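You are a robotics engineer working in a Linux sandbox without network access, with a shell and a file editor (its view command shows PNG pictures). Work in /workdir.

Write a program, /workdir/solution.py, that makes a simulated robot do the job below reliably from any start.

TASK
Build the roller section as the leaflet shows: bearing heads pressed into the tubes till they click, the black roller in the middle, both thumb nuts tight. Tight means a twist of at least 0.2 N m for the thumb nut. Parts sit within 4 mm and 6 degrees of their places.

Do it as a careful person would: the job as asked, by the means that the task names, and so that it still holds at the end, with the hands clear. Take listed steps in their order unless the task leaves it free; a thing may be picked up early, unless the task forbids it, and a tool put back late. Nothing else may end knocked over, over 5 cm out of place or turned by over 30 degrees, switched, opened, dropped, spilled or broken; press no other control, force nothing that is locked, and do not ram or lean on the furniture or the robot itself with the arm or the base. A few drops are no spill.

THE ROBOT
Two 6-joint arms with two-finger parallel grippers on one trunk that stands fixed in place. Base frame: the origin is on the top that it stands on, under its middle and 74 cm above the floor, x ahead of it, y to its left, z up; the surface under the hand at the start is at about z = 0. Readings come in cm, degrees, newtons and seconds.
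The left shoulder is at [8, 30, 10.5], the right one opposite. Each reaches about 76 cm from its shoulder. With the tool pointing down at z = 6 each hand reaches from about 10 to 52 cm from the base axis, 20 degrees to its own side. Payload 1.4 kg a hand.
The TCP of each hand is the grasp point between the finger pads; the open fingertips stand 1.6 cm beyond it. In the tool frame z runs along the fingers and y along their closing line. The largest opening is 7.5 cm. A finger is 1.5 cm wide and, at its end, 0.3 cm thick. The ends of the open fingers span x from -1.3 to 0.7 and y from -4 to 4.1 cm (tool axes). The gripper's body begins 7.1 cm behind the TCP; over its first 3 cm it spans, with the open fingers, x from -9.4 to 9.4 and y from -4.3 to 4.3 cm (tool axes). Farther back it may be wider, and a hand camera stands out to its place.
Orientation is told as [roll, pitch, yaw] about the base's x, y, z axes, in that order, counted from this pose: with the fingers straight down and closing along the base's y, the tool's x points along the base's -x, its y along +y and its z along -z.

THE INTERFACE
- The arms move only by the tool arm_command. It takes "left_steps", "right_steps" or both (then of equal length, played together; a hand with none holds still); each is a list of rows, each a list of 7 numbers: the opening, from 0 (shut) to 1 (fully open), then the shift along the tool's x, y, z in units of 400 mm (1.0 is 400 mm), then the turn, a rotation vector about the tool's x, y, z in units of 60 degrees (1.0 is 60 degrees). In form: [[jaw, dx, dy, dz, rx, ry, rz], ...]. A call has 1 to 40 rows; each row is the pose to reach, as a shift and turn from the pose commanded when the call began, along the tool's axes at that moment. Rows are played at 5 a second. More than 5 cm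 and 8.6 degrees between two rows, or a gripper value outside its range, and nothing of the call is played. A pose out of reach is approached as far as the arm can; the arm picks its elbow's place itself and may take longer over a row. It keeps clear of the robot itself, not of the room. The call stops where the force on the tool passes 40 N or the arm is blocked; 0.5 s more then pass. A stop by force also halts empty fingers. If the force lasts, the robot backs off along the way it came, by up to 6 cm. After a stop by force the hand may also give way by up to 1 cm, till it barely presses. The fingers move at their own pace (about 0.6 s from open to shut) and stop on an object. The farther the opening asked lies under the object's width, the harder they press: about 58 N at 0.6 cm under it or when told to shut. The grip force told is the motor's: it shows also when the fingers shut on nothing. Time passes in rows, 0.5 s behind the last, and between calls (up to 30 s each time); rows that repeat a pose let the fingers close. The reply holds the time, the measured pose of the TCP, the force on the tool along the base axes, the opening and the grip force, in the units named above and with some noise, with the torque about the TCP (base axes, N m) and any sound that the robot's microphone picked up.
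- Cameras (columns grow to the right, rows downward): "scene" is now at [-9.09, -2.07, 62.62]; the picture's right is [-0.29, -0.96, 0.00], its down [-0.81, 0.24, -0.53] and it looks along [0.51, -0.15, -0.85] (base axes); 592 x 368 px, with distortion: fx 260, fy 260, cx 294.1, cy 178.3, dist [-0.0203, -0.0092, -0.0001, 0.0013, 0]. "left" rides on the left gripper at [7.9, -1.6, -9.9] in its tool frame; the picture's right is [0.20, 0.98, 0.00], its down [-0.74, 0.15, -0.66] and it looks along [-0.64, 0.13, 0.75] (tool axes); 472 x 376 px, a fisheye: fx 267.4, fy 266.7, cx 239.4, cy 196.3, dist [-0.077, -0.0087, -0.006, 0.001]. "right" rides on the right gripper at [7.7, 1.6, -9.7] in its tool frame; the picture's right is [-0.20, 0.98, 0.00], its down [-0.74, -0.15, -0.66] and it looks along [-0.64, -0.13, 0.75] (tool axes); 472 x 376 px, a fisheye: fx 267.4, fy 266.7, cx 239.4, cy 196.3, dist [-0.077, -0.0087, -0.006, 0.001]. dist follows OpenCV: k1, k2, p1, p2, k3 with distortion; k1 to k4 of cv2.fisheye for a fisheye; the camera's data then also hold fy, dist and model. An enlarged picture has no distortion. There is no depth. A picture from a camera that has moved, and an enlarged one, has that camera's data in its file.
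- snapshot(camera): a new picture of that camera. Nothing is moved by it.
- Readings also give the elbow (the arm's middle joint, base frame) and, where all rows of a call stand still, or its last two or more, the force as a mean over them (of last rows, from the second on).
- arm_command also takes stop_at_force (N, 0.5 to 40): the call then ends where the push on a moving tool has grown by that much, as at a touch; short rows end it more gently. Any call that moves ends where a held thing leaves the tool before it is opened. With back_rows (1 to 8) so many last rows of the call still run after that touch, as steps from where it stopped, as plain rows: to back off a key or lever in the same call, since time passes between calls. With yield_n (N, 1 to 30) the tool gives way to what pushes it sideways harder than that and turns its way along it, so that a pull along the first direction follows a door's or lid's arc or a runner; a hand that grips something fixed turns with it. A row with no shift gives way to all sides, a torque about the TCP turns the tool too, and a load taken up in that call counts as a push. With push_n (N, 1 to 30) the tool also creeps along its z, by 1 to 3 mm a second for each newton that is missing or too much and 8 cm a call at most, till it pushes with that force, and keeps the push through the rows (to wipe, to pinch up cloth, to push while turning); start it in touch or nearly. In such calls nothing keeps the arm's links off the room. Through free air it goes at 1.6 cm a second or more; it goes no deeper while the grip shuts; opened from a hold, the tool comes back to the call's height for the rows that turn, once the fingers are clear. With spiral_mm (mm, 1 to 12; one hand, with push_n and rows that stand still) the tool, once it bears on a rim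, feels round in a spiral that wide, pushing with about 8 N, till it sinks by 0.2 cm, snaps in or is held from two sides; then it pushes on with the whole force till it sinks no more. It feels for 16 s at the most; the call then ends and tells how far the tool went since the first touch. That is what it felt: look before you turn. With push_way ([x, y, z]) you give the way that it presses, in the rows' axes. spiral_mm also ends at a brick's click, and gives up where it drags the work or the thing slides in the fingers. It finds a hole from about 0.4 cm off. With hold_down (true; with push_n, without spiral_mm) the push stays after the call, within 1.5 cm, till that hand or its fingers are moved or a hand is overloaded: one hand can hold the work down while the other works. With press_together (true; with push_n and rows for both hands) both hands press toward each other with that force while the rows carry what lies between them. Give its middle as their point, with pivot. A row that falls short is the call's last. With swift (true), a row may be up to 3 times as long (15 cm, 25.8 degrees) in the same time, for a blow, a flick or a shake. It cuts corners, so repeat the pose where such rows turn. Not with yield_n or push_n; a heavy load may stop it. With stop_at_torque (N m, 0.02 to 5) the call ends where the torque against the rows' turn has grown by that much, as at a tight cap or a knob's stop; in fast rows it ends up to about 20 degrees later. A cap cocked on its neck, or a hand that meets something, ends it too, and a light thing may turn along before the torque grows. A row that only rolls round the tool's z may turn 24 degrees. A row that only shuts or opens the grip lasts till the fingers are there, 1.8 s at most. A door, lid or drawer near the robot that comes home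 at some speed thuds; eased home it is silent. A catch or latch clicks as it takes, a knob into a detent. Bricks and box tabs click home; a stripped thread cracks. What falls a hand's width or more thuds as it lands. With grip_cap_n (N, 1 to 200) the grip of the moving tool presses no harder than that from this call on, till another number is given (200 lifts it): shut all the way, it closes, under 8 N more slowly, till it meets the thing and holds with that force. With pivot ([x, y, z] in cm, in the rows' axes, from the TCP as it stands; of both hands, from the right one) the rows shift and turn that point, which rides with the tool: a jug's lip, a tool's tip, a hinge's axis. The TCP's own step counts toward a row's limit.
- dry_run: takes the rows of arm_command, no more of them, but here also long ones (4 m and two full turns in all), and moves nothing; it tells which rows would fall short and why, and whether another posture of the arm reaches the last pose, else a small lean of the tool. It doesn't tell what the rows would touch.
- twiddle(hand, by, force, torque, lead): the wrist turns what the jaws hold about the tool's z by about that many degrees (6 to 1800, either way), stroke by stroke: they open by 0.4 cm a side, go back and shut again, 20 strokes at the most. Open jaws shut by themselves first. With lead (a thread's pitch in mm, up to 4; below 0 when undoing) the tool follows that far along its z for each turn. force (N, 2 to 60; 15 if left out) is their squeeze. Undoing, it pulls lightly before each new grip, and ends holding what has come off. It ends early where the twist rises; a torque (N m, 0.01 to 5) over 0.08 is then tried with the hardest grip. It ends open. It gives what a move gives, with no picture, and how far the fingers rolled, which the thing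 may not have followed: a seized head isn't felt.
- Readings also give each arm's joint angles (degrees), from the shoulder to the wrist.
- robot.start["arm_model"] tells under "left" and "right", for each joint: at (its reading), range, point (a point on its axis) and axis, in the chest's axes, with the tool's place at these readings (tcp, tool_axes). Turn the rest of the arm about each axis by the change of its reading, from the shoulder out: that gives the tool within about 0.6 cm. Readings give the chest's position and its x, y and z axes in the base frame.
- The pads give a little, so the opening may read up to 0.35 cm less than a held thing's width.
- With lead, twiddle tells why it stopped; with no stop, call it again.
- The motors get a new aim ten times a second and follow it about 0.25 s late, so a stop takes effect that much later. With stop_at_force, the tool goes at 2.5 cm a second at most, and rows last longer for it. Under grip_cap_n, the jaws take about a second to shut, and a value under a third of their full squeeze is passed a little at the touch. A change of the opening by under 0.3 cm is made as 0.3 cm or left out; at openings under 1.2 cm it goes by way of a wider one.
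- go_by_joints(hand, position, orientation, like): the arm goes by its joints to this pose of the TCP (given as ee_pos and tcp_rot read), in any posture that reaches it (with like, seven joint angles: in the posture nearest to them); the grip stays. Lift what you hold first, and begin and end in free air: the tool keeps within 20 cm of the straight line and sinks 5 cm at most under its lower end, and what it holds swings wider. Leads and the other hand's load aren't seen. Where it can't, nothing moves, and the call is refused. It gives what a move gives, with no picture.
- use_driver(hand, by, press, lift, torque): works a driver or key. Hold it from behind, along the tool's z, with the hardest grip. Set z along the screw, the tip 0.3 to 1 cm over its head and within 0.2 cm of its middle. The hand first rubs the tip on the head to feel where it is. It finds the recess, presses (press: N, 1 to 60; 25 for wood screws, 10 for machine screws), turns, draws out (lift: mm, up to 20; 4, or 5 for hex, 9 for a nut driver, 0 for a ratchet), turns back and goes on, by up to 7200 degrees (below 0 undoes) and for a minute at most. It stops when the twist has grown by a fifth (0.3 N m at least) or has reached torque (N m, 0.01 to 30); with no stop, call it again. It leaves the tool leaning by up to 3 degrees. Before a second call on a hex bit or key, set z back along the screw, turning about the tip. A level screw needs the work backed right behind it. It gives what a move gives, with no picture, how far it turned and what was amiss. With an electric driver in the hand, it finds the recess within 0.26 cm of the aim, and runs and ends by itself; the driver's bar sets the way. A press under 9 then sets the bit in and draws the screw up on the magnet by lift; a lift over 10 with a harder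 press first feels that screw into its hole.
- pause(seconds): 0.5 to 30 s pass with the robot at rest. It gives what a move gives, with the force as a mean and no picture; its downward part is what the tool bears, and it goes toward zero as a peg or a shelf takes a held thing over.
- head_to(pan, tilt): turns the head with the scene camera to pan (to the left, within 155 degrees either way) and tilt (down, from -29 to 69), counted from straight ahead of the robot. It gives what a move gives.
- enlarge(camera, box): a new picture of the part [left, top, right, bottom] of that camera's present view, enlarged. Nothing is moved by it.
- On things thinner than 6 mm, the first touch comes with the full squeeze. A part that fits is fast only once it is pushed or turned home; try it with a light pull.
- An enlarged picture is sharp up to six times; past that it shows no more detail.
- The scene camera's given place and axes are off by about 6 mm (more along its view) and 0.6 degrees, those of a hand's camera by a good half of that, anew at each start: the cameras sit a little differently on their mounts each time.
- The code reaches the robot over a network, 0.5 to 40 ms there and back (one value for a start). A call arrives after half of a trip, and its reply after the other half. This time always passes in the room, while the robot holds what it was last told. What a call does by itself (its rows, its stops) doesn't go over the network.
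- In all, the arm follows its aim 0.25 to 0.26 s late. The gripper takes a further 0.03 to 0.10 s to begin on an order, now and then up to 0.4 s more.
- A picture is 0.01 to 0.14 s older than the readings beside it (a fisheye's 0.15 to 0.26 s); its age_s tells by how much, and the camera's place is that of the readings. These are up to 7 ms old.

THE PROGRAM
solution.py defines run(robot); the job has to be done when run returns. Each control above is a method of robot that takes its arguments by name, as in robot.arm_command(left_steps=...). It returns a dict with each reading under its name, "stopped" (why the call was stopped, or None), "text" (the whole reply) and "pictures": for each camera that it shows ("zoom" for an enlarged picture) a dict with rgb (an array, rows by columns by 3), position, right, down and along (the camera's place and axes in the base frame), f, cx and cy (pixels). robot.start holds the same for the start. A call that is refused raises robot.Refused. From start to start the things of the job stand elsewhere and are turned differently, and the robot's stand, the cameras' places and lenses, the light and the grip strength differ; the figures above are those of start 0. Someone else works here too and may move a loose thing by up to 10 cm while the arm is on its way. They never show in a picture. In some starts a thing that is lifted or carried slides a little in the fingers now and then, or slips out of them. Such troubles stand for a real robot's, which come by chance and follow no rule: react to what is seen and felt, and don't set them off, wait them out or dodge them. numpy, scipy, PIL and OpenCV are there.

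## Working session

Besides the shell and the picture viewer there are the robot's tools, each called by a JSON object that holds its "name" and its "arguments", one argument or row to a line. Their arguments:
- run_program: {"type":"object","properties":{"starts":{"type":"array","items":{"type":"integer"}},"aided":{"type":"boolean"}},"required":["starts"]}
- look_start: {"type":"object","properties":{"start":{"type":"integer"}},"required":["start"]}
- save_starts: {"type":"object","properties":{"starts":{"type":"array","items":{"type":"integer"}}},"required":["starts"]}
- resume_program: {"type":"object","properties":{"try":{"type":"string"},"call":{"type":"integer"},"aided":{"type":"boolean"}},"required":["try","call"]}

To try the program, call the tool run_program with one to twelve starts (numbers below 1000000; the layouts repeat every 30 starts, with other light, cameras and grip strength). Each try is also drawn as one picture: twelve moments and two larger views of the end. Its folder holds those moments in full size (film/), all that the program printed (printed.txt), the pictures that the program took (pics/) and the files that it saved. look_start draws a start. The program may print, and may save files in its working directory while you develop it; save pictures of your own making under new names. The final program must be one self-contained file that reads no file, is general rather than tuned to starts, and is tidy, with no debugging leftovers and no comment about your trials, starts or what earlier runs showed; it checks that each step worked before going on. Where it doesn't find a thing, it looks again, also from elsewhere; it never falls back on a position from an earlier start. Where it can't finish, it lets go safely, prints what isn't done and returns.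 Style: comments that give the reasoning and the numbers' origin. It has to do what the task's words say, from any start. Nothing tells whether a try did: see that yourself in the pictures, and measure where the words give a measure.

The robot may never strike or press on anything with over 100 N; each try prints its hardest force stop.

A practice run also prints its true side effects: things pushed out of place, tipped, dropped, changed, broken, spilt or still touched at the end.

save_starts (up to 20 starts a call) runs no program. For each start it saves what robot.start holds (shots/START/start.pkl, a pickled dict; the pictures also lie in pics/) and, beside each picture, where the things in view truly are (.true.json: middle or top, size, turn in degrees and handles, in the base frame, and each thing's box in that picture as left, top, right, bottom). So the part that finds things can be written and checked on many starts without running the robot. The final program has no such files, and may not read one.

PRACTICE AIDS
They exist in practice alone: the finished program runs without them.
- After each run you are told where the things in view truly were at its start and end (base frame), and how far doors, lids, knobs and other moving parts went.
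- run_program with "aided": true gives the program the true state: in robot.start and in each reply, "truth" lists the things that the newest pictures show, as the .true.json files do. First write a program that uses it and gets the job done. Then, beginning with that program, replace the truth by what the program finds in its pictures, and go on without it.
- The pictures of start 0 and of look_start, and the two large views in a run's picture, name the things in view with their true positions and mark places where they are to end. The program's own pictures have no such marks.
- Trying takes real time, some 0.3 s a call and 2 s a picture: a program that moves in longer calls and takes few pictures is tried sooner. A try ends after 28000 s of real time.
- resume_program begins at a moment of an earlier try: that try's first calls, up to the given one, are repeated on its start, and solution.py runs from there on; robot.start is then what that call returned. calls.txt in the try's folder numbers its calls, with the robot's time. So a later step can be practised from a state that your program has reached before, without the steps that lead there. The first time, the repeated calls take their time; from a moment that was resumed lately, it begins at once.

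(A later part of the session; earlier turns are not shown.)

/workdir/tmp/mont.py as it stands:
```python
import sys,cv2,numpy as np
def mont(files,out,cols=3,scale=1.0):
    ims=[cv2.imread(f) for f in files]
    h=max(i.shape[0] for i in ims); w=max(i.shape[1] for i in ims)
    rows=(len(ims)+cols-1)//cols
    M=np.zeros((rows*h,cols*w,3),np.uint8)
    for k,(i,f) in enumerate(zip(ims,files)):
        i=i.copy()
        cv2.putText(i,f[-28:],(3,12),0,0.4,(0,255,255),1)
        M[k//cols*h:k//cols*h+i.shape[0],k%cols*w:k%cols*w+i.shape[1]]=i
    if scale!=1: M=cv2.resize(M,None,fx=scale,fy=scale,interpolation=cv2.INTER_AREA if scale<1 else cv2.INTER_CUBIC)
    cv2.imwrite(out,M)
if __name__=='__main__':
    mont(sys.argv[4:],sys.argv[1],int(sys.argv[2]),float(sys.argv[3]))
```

View /workdir/tmp/m.png

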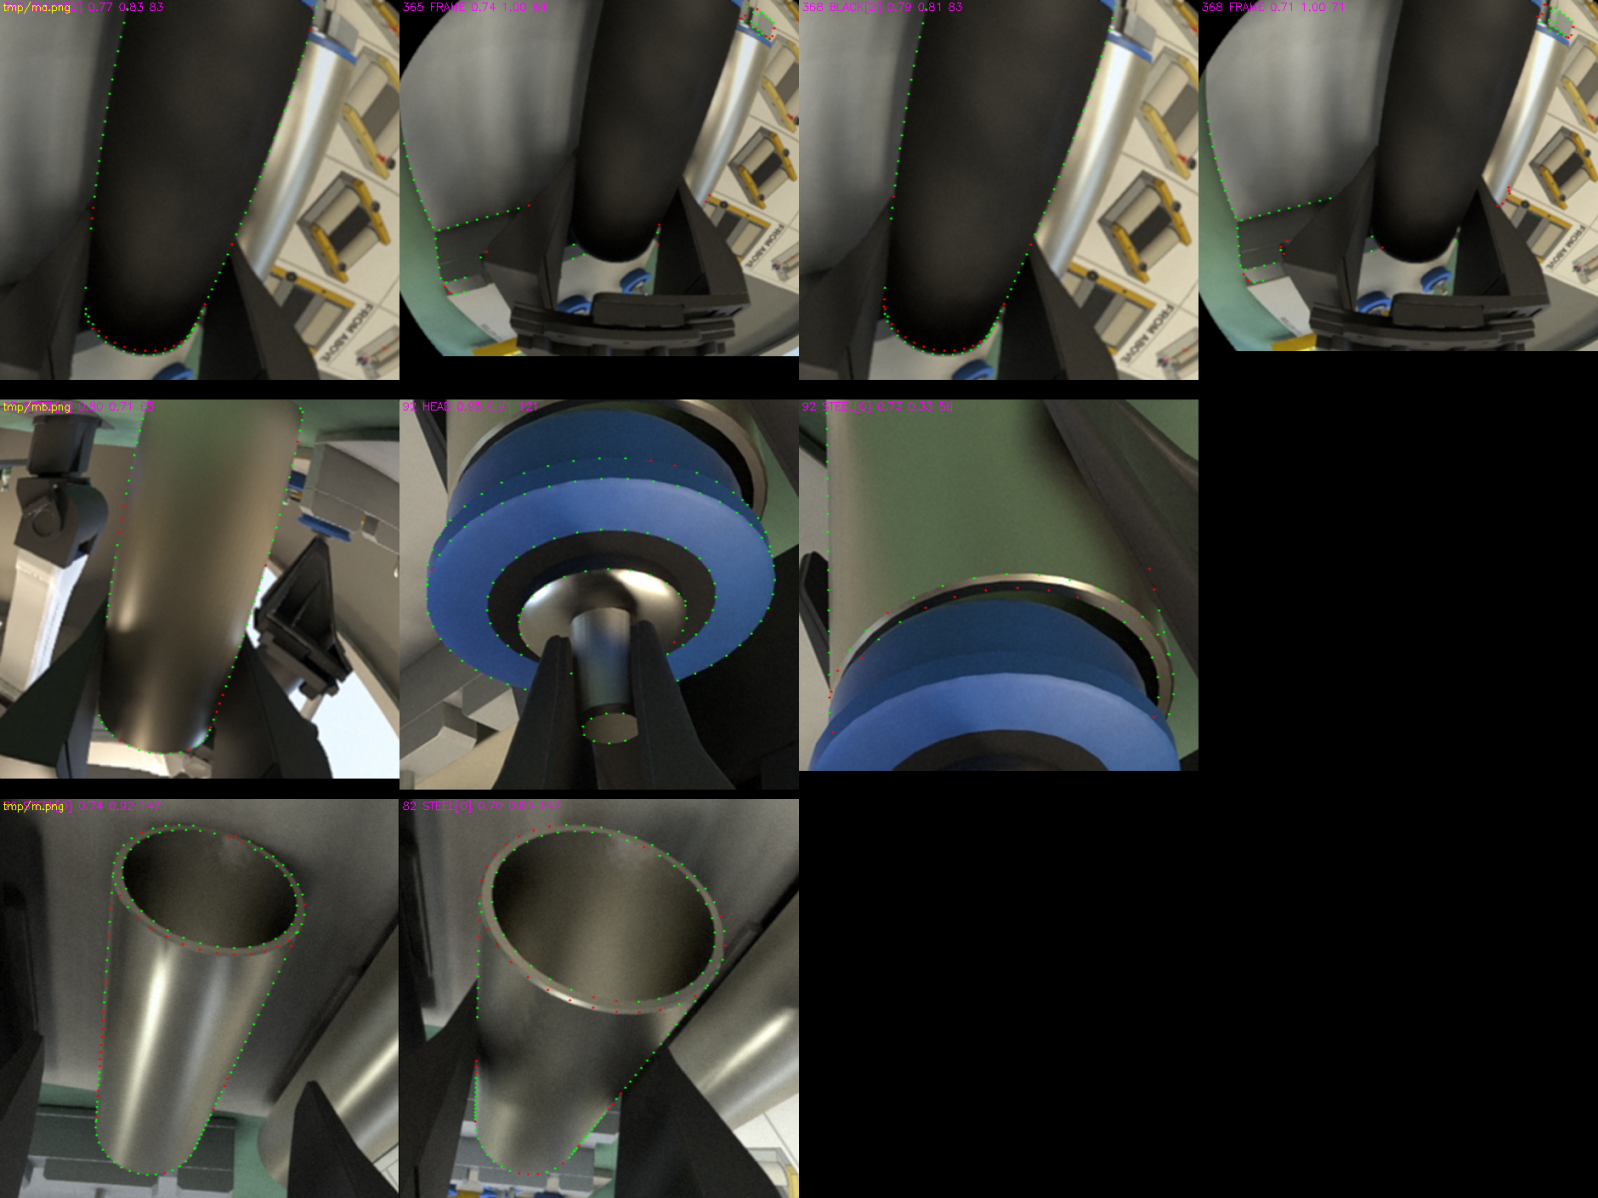

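```bash
cd /workdir && f() { grep -v "^  \|^Trace\|cal \|push 1" runs/$1/out.txt | awk -F'[][|]' -v a=$2 -v b=$3 '$2>=a && $2<=b' | cut -c1-150; }; f 019_start0 186 203; echo; f 019_start0 303 352; python tmp/mont.py tmp/m.png 2 1 $(ls runs/019_start0/film/*.png | tail -2)
```

```text
[186|360]   sight steel tube 0.79 0.75 148 [-0.03 -0.   -0.02] 2.47 err[ 0.25 -0.17 -0.14] t93
[186|360]   sight frame 0.77 1.00 143 [-0.03 -0.03 -0.06] 0.12 err[ 0.31 -0.09 -0.07] t0
[187|363]    settle 0.44 [ 0.29 -0.15  0.72]
[188|364]    settle 0.42 [ 0.27 -0.14  0.69]
[189|365]    settle 0.28 [ 0.08 -0.17  0.49]
[190|366]    settle 0.12 [ 0.01 -0.11  0.07]
[191|367]    settle 0.09 [ 0.07 -0.01  0.09]
[192|368]    settle 0.07 [0.05 0.01 0.09]
[194|369]   sight steel tube 0.80 0.76 152 [ 0.01 -0.    0.01] 0.17 err[ 0.36 -0.11 -0.05] t90
[194|369]   sight frame 0.76 1.00 139 [0.02 0.02 0.06] 0.01 err[ 0.32 -0.07 -0.01] t0
[194|369]    settle 0.09 [0.06 0.03 0.14]
[195|371]    settle 0.07 [0.06 0.01 0.09]
[196|372]    settle 0.13 [-0.02 -0.1   0.2 ]
[197|372]    settle 0.14 [ 0.08 -0.07  0.22]
[198|373]    settle 0.13 [ 0.07 -0.06  0.22]
[199|374]    settle 0.16 [ 0.08 -0.09  0.27]
[200|375]    settle 0.14 [ 0.06 -0.07  0.24]
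[203|382]   sight steel tube 0.79 0.82 105 [-0.01  0.01 -0.02] 0.17 err[ 0.27 -0.02 -0.28] t90
[203|382]   sight frame 0.74 1.00 130 [-0.04  0.04 -0.14] 0.12 err[ 0.29 -0.04 -0.15] t0
[203|382]   laid [-0.02 -0.08 -0.03 -0.   -0.08 -0.01]

[303|567]   sight black tube 0.82 0.70 89 [-0.03 -0.19 -0.13] 0.54 err[ 0.31 -0.26  0.1 ] t180
[303|567] CHECKPOINT pressed 1
[303|567] hover left black tube 4.14 [39.49 -6.94  3.86]
[306|576]   sight black tube 0.78 0.82 87 [-0.    0.04  0.  ] 0.04 err[ 0.38 -0.11 -0.17] t93
[306|576]   sight frame 0.73 1.00 75 [ 0.03 -0.01 -0.07] 0.33 err[ 0.32 -0.03 -0.22] t0
[307|580]    settle 0.90 [-0.09  0.8  -0.88]
[308|581]    settle 0.84 [-0.17  0.74 -0.83]
[309|582]    settle 0.80 [-0.27  0.66 -0.87]
[310|583]    settle 0.78 [-0.27  0.63 -0.88]
[311|584]    settle 0.77 [-0.27  0.62 -0.9 ]
[312|585]    settle 0.78 [-0.22  0.65 -0.86]
[313|586]    settle 0.79 [-0.15  0.69 -0.84]
[315|587]   sight black tube 0.80 0.82 87 [ 0.01 -0.   -0.01] 0.17 err[ 0.47 -0.   -0.17] t92
[315|587]   sight frame 0.74 1.00 73 [0.08 0.11 0.02] 0.45 err[ 0.39  0.05 -0.2 ] t0
[316|591]    settle 0.82 [-0.02  0.73 -0.85]
[317|592]    settle 0.78 [-0.01  0.69 -0.79]
[318|593]    settle 0.70 [-0.12  0.6  -0.8 ]
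[319|594]    settle 0.64 [-0.16  0.52 -0.81]
[320|595]    settle 0.67 [-0.18  0.55 -0.82]
[321|596]    settle 0.64 [-0.17  0.52 -0.82]
[322|596]    settle 0.64 [-0.16  0.51 -0.83]
[324|598]   sight black tube 0.78 0.82 87 [ 0.01  0.01 -0.01] 0.16 err[ 0.56  0.08 -0.27] t92
[324|598]   sight frame 0.81 1.00 71 [ 0.08  0.13 -0.04] 0.23 err[ 0.47  0.16 -0.23] t0
[325|601]    settle 0.68 [-0.1   0.56 -0.92]
[326|602]    settle 0.68 [-0.11  0.57 -0.87]
[327|603]    settle 0.43 [-0.05 -0.02  1.1 ]
[328|604]    settle 0.42 [0.08 0.03 1.05]
[329|605]    settle 0.42 [ 0.09 -0.    1.05]
[330|606]    settle 0.39 [0.07 0.06 0.99]
[331|607]    settle 0.40 [0.09 0.04 0.99]
[334|614]   sight black tube 0.73 0.86 84 [ 0.01  0.06 -0.01] 0.99 err[ 0.39 -0.03 -0.16] t91
[334|614]   sight frame 0.74 1.00 59 [-0.15 -0.23  0.17] 0.20 err[ 0.3  -0.07 -0.07] t0
[334|614]   laid [ 0.11  0.13  0.63 -0.14  0.14  0.96]
[337|619]   sight black tube 0.75 0.88 83 [0.   0.02 0.  ] 0.20 err[ 0.36  0.05 -0.09] t90
[337|619]   sight frame 0.77 1.00 62 [0.03 0.08 0.09] 0.09 err[0.33 0.01 0.03] t0
[338|622]    settle 0.63 [ 0.08 -0.14  1.52]
[339|623]    settle 0.61 [ 0.07 -0.13  1.46]
[340|624]    settle 0.59 [ 0.06 -0.11  1.44]
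[341|625]    settle 0.58 [ 0.05 -0.1   1.41]
[342|626]    settle 0.55 [ 0.12 -0.11  1.32]
[343|627]    settle 0.50 [ 0.17 -0.19  1.08]
[344|628]    settle 0.53 [ 0.22 -0.24  1.05]
[346|629]   sight black tube 0.78 0.88 82 [ 0.   -0.02 -0.  ] 0.11 err[0.48 0.14 0.06] t89
[346|629]   sight frame 0.71 1.00 69 [0.06 0.08 0.2 ] 0.16 err[0.39 0.1  0.22] t0
[347|632]    settle 0.76 [0.73 0.   0.65]
[348|633]    settle 0.71 [ 0.69 -0.    0.52]
[349|634]    settle 0.52 [ 0.43 -0.16  0.65]
[350|635]    settle 0.64 [ 0.43 -0.45  0.17]
[351|636]    settle 0.63 [ 0.42 -0.44  0.18]
[352|637]    settle 0.56 [ 0.31 -0.44  0.15]
```

View /workdir/tmp/m.png

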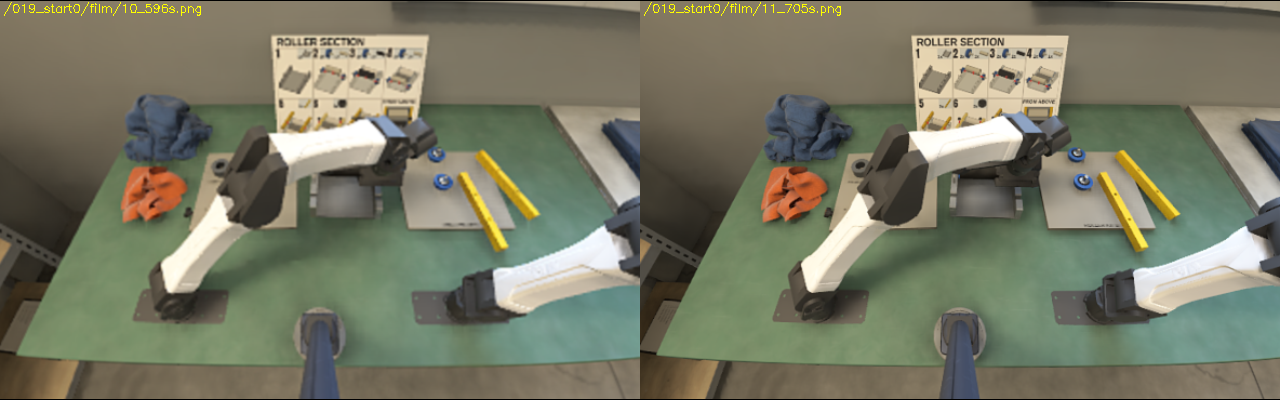

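```bash
cd /workdir; ls; wc -l src/*.py dev/*.py; cat mk.sh; ls runs | tail -20
```

```text
__pycache__
dev
mk.sh
pics
runs
shots
solution.py
src
start0
tmp
    22 src/p0_head.py
    82 src/p1_geo.py
   180 src/p2_shapes.py
   215 src/p3_vision.py
   108 src/p4_kin.py
   142 src/p5_find.py
    55 src/p5b_kinds.py
   315 src/p6_arm.py
   201 src/p7_cell.py
   299 src/p8_hands.py
   201 src/p9_job.py
    31 dev/base0.py
    57 dev/base1.py
    32 dev/cam.py
    72 dev/dbg.py
    21 dev/e1.py
    25 dev/e2.py
    22 dev/e3.py
    24 dev/e4.py
    31 dev/e5.py
    24 dev/e6.py
    35 dev/kin.py
    26 dev/x1.py
    17 dev/x2.py
     6 dev/x3.py
    17 dev/x4.py
    18 dev/x5.py
    10 dev/x6.py
  2288 total
#!/bin/bash
# mk.sh main.py [checkpoint.pkl] : development build
cd /workdir; cat src/p[0-9]*.py "$1" > solution.py
if [ -n "$2" ]; then python -c "
import base64,zlib,sys; print('RESUME=',base64.b64encode(zlib.compress(open('$2','rb').read())))" >> solution.py; fi
cat dev/dbg.py >> solution.py; python -m py_compile solution.py; wc -l solution.py
009_start5
010_start0
011_start0
012_start0
012_start13
013_start0
013_start14
013_start17
013_start18
013_start2
013_start8
014_start0
015_start0
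015_start1
016_start0
017_start0
018_start0
019_start0
019_start11
019_start6
```

```bash
cd /workdir; cat src/p0*.py src/p1*.py src/p2*.py
```

```text
"""Build the roller section with two arms.

Lengths are in cm, angles in radians, forces in N. A pose is a 4 x 4 matrix in the base frame.
"""
import copy

import cv2
import numpy as np
from scipy.optimize import least_squares
from scipy.sparse.csgraph import dijkstra
from scipy.spatial.distance import cdist
from scipy.spatial.transform import Rotation

DEG = np.pi / 180
X, Y, Z = np.eye(3)
RANDOM = np.random.default_rng(0)


class Setback(Exception):
    """A step did not go as planned; it is tried anew from what is seen then."""


# ---------------------------------------------------------------- poses

def pose(place=(0, 0, 0), turn=(0, 0, 0)):
    """Poses from places and rotation vectors; both may be arrays of them."""
    place, turn = np.broadcast_arrays(np.asarray(place, float), np.asarray(turn, float))
    out = np.zeros(place.shape[:-1] + (4, 4))
    out[..., :3, :3] = Rotation.from_rotvec(turn.reshape(-1, 3).copy()).as_matrix().reshape(turn.shape + (3,))
    out[..., :3, 3] = place
    out[..., 3, 3] = 1
    return out


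def spin(axis, angles):
    return pose(turn=np.multiply.outer(angles, axis))


def inverse(T):
    return np.linalg.inv(T)


def carry(T, points):
    """Points (n x 3) given in the frame T, in the outer frame; T may be an array of poses."""
    return points @ np.swapaxes(T[..., :3, :3], -1, -2) + T[..., None, :3, 3]


def rotvec(R):
    return Rotation.from_matrix(R.reshape(-1, 3, 3)).as_rotvec().reshape(R.shape[:-2] + (3,))


def nudged(T, step):
    """T shifted by step[:3] and turned about its own origin by step[3:], in the outer axes."""
    out = pose(turn=step[..., 3:]) @ T
    out[..., :3, 3] = T[..., :3, 3] + step[..., :3]
    return out


def gap(T, base):
    """The step that nudges base to T."""
    turn = rotvec(T[..., :3, :3] @ np.swapaxes(base[..., :3, :3], -1, -2))
    return np.concatenate([T[..., :3, 3] - base[..., :3, 3], turn], -1)


def shifted(T, by):
    return pose(by) @ T


def norm(v):
    return np.sqrt(np.einsum('...i,...i', v, v))


def unit(v):
    return v / (norm(v)[..., None] + 1e-12)


def angle(a, b):
    return np.arccos(np.clip(np.sum(unit(a) * unit(b), -1), -1, 1))


def pointed(T, direction):
    """T turned the shortest way so that its z axis lies along direction."""
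    axis = np.cross(T[:3, 2], direction) + 1e-9 * T[:3, 0]
    return nudged(T, np.r_[0, 0, 0, unit(axis) * angle(T[:3, 2], direction)])


def nearest_turn(T, like):
    """T turned about its own z axis so that it is most like another pose."""
    return shifted(pointed(like, T[:3, 2]), T[:3, 3] - like[:3, 3])


def spread(shift, degrees, axes=None):
    """Covariance of a pose from its standard deviations, along the axes of the pose `axes` if given."""
    cov = np.diag(np.r_[np.broadcast_to(shift, 3), np.broadcast_to(degrees, 3) * DEG] ** 2)
    both = np.kron(np.eye(2), np.eye(3) if axes is None else axes[:3, :3])
    return both @ cov @ both.T


def slopes(function, at, step=1e-4):
    """Jacobian by differences; the derivatives run along the last axis."""
    base = function(at)
    return np.stack([(function(at + step * e) - base) / step for e in np.eye(len(at))], -1)


# ---------------------------------------------------------------- shapes

def box(xs, ys, zs, tint=None):
    low, high = np.array([xs, ys, zs], float).T
    return (low + high) / 2, (high - low) / 2, False, tint


def rod(radius, zs, tint=None, at=(0, 0)):
    return np.r_[at, np.mean(zs)], np.array([radius, radius, (zs[1] - zs[0]) / 2]), True, tint


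def circle(count):
    turns = (np.arange(count) + .5) * 2 * np.pi / count
    return np.c_[np.cos(turns), np.sin(turns), np.zeros(count)]


def between(a, b, pitch):
    """Points about `pitch` apart on a line, leaving out its ends."""
    a, b = np.asarray(a, float), np.asarray(b, float)
    count = max(1, int(round(norm(b - a) / pitch)))
    return a + np.outer((np.arange(count) + .5) / count, b - a)


def box_lines(centre, half):
    return [(centre + half * (a * p + b * q - r), centre + half * (a * p + b * q + r))
            for p, q, r in ((X, Y, Z), (Y, Z, X), (Z, X, Y)) for a in (-1, 1) for b in (-1, 1)]


class Shape:
    """Boxes and upright rods, with the edges that show in a picture: lines, rings and the rods' outlines.

    A ring is (radius, z) about the shape's z axis. Edges are sampled `pitch` apart.
    """

    def __init__(self, solids, rings=(), lines=(), pitch=.5):
        self.solids, self.rings, self.lines, self.pitch = list(solids), list(rings), list(lines), pitch
        self.centres, self.halves, self.round = (np.array([s[i] for s in solids]) for i in range(3))
        points, ways = [np.zeros((0, 3))], [np.zeros((0, 3))]
        for radius, z in rings:
            out = circle(int(2 * np.pi * radius / pitch) + 4)
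            points.append(radius * out + z * Z)
            ways.append(np.cross(Z, out))
        for a, b in lines:
            points.append(between(a, b, pitch))
            ways.append(np.tile(unit(np.subtract(b, a)), (len(points[-1]), 1)))
        self.points, self.ways = np.vstack(points), np.vstack(ways)
        patches = [self._surface(*solid[:3]) for solid in solids]
        self.skin = np.vstack(patches)
        self.tints = np.repeat([solid[3] for solid in solids], [len(p) for p in patches])
        self.low, self.high = (self.centres - self.halves).min(0), (self.centres + self.halves).max(0)
        self.middle, self.size = (self.low + self.high) / 2, norm(self.high - self.low)

    def _surface(self, centre, half, is_round):
        pitch = 2 * self.pitch
        if is_round:
            out = half[0] * circle(int(2 * np.pi * half[0] / pitch) + 3)
            rims = [out + z for z in between(-half * Z, half * Z, pitch)]
            return centre + np.vstack(rims + [.85 * out + side * half * Z for side in (-1, 1)])
        faces = [side * half * r + a + between(-half * q, half * q, pitch)
                 for p, q, r in ((X, Y, Z), (Y, Z, X), (Z, X, Y)) for side in (-1, 1)
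                 for a in between(-half * p, half * p, pitch)]
        return centre + np.vstack(faces)

    def distance(self, points):
        """Signed distance of points, given in the shape's frame."""
        best = np.inf
        for centre, half, is_round, _ in self.solids:
            d = np.abs(points - centre)
            if is_round:
                d = np.stack([np.hypot(d[..., 0], d[..., 1]), d[..., 2]], -1) - half[1:]
            else:
                d = d - half
            best = np.minimum(best, norm(np.maximum(d, 0)) + np.minimum(d.max(-1), 0))
        return best

    def hides(self, eye, points, shrink=.02):
        """Whether the shape stands between the eye and each point."""
        start, half = eye - self.centres, np.maximum(self.halves - shrink, .01)
        way = (points - eye)[:, None] + 1e-9
        ends = (np.stack([-half, half])[:, None] - start) / way
        enter, leave = ends.min(0).max(-1), ends.max(0).min(-1)
        a, b = (way[..., :2] ** 2).sum(-1), (way[..., :2] * start[:, :2]).sum(-1)
        root = np.sqrt(np.maximum(b * b - a * ((start[:, :2] ** 2).sum(-1) - half[:, 0] ** 2), 0))
        enter = np.where(self.round, np.maximum(enter, (-b - root) / a), enter)
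        leave = np.where(self.round, np.minimum(leave, (-b + root) / a), leave)
        return (np.maximum(enter, 0) < np.minimum(leave, 1)).any(1)

    def outline(self, eye):
        """Points and directions of the edges that the shape itself does not hide from the eye."""
        points, ways = [self.points], [self.ways]
        for centre, half in zip(self.centres[self.round], self.halves[self.round]):
            toward = (eye - centre) * (X + Y)
            if norm(toward) > 1.5 * half[0]:
                near = half[0] / norm(toward)
                for side in (-1, 1):
                    foot = centre + half[0] * (near * unit(toward)
                                               + side * np.sqrt(1 - near ** 2) * np.cross(Z, unit(toward)))
                    points.append(between(foot - half * Z, foot + half * Z, self.pitch))
                    ways.append(np.tile(Z, (len(points[-1]), 1)))
        points, ways = np.vstack(points), np.vstack(ways)
        keep = ~self.hides(eye, points) & (np.abs(np.sum(ways * unit(points - eye), 1)) < .95)
        return points[keep], ways[keep]


# The kit's measures, taken from enlarged pictures of its parts.
# Frame: x runs along its walls; it is the same when turned by half a turn.
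WALL_TOP, WALL_IN, WALL_OUT, FRAME_END, FEET, PLATE = 4.9, 7.4, 9.0, 11.25, .18, .7
NOTCH_PITCH, NOTCH_HALF, NOTCH_FLOOR, NOTCH_BEVEL = 7.5, .55, 3.5, .3
STUD, STUD_TOP, PIN_TOP = np.array([3.75, -8.2, 0]), 8.6, 6.35


def frame_shape():
    profile = [(-FRAME_END, FEET), (-FRAME_END, WALL_TOP)]
    for middle in NOTCH_PITCH * np.arange(-1, 2):
        flank = [(NOTCH_HALF + NOTCH_BEVEL, WALL_TOP), (NOTCH_HALF, WALL_TOP - NOTCH_BEVEL), (NOTCH_HALF, NOTCH_FLOOR)]
        profile += [(middle - x, z) for x, z in flank] + [(middle + x, z) for x, z in flank[::-1]]
    profile += [(FRAME_END, WALL_TOP), (FRAME_END, FEET)]
    length = (-FRAME_END, FRAME_END)
    solids, lines = [box(length, (-WALL_OUT, WALL_OUT), (FEET, PLATE), 'plain')], []
    for side in (-1, 1):
        across = sorted((side * WALL_IN, side * WALL_OUT))
        solids.append(box(length, across, (FEET, NOTCH_FLOOR), 'plain'))
        for middle in NOTCH_PITCH * np.arange(-1.5, 2):
            ends = middle + np.array([-1, 1]) * (NOTCH_PITCH / 2 - NOTCH_HALF)
            solids.append(box(np.clip(ends, *length), across, (NOTCH_FLOOR, WALL_TOP - NOTCH_BEVEL)))
            ends -= np.array([-1, 1]) * NOTCH_BEVEL
            solids.append(box(np.clip(ends, *length), across, (WALL_TOP - NOTCH_BEVEL, WALL_TOP), 'plain'))
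        solids.append(rod(.28, (WALL_TOP, STUD_TOP), at=side * STUD[:2]))
        solids.append(rod(.3, (WALL_TOP, PIN_TOP - .2), at=side * STUD[:2] * (-1, 1)))
        for y in across:
            lines += [((a[0], y, a[1]), (b[0], y, b[1])) for a, b in zip(profile, profile[1:])]
        lines += [((x, across[0], z), (x, across[1], z)) for x, z in profile[1:-1]]
        lines += [((-FRAME_END, side * y, z), (FRAME_END, side * y, z)) for y, z in ((WALL_OUT, FEET), (WALL_IN, PLATE))]
        lines += [((side * FRAME_END, -y, z), (side * FRAME_END, y, z)) for y, z in ((WALL_OUT, FEET), (WALL_IN, PLATE))]
    return Shape(solids, lines=lines, pitch=.8)


FRAME = frame_shape()
# Head: z runs from the plug to the axle, from the face of the flange that meets the tube.
PLUG, FLANGE, HUB_TOP, AXLE_TOP, AXLE_RADIUS = 1.4, .35, .8, 2.45, .5
HEAD_RODS = [(2.5, (0, FLANGE), 'blue'), (1.2, (FLANGE, HUB_TOP - .1), None), (AXLE_RADIUS, (HUB_TOP - .1, AXLE_TOP - .1), None)]
HEAD_RINGS = [(2.5, 0), (2.5, FLANGE), (1.65, FLANGE + .06), (1.2, HUB_TOP - .1), (.4, AXLE_TOP)]
HEAD = Shape([rod(*part) for part in HEAD_RODS] + [rod(2.24, (.2 - PLUG, 0), 'blue'), rod(2., (-PLUG, .2 - PLUG))],
             rings=HEAD_RINGS + [(2.02, -PLUG)], pitch=.35)
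TUBE_RADIUS, TUBE_END = 2.5, 6.5


def roller_shape(tint, heads):
    """A tube with no head, with one at its +z end, or with two."""
    solids, rings = [rod(TUBE_RADIUS, (-TUBE_END, TUBE_END), tint)], []
    for end in (1, -1)[:heads]:
        solids += [rod(radius, np.sort(end * (TUBE_END + np.array(zs))), tint) for radius, zs, tint in HEAD_RODS]
        rings += [(radius, end * (TUBE_END + z)) for radius, z in HEAD_RINGS]
    for end in (1, -1)[heads:]:
        rings += [(TUBE_RADIUS, end * TUBE_END), (2.28, end * TUBE_END)]
    return Shape(solids, rings, pitch=.45)


STEEL, BLACK = ([roller_shape(tint, heads) for heads in range(3)] for tint in ('pale', 'dark'))
# Guide: z runs along it, x along its two holes.
GUIDE_HALF = np.array([1.2, .9, 11.25])
GUIDE = Shape([box(*np.outer(GUIDE_HALF, (-1, 1)), 'yellow')], lines=box_lines(np.zeros(3), GUIDE_HALF) + [
    (centre + .35 * a[[2, 0, 1]], centre + .35 * b[[2, 0, 1]])
    for centre in (x * X + z * Z for x in (-1.2, 1.2) for z in (-3.75, 3.75))
    for a, b in zip(circle(10), np.roll(circle(10), 1, 0))])
# Nut: z runs from its collar to its knurled head, from the collar's face.
NUT_RADIUS, NUT_COLLAR, NUT_TOP = 1.31, .7, 1.8
NUT = Shape([rod(NUT_RADIUS, (NUT_COLLAR, NUT_TOP), 'dark'), rod(.69, (0, NUT_COLLAR), 'dark')],
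            rings=[(NUT_RADIUS, NUT_COLLAR), (NUT_RADIUS, NUT_TOP), (.69, 0), (.34, 0), (.34, NUT_TOP)], pitch=.25)
BOARD_TOP = 1.2
BOARD = Shape([box((-13, 13), (-13.5, 13.5), (0, BOARD_TOP), 'plain')],
              lines=box_lines(BOARD_TOP / 2 * Z, np.array([13, 13.5, BOARD_TOP / 2])), pitch=1.5)
# The leaflet, an A3 sheet on a board that leans back; the survey shows its lowest strip.
LEAFLET_LEAN = 28.5
LEAFLET_FOOT = Shape([box((0, .3), (-21.3, 21.3), (0, 8), 'pale')], pitch=1., lines=[
    (-21.3 * Y, 21.3 * Y), *((y * Y, y * Y + 8 * Z) for y in (-21.3, 21.3))])
LEAFLET = Shape([box((-.3, 15), (-21.6, 21.6), (-8, 30))], pitch=9)
BLOCK = Shape([rod(2.5, (0, 2.4), 'plain')], rings=[(2.5, 0), (2.5, 2.4), (1.3, 2.4)])
```

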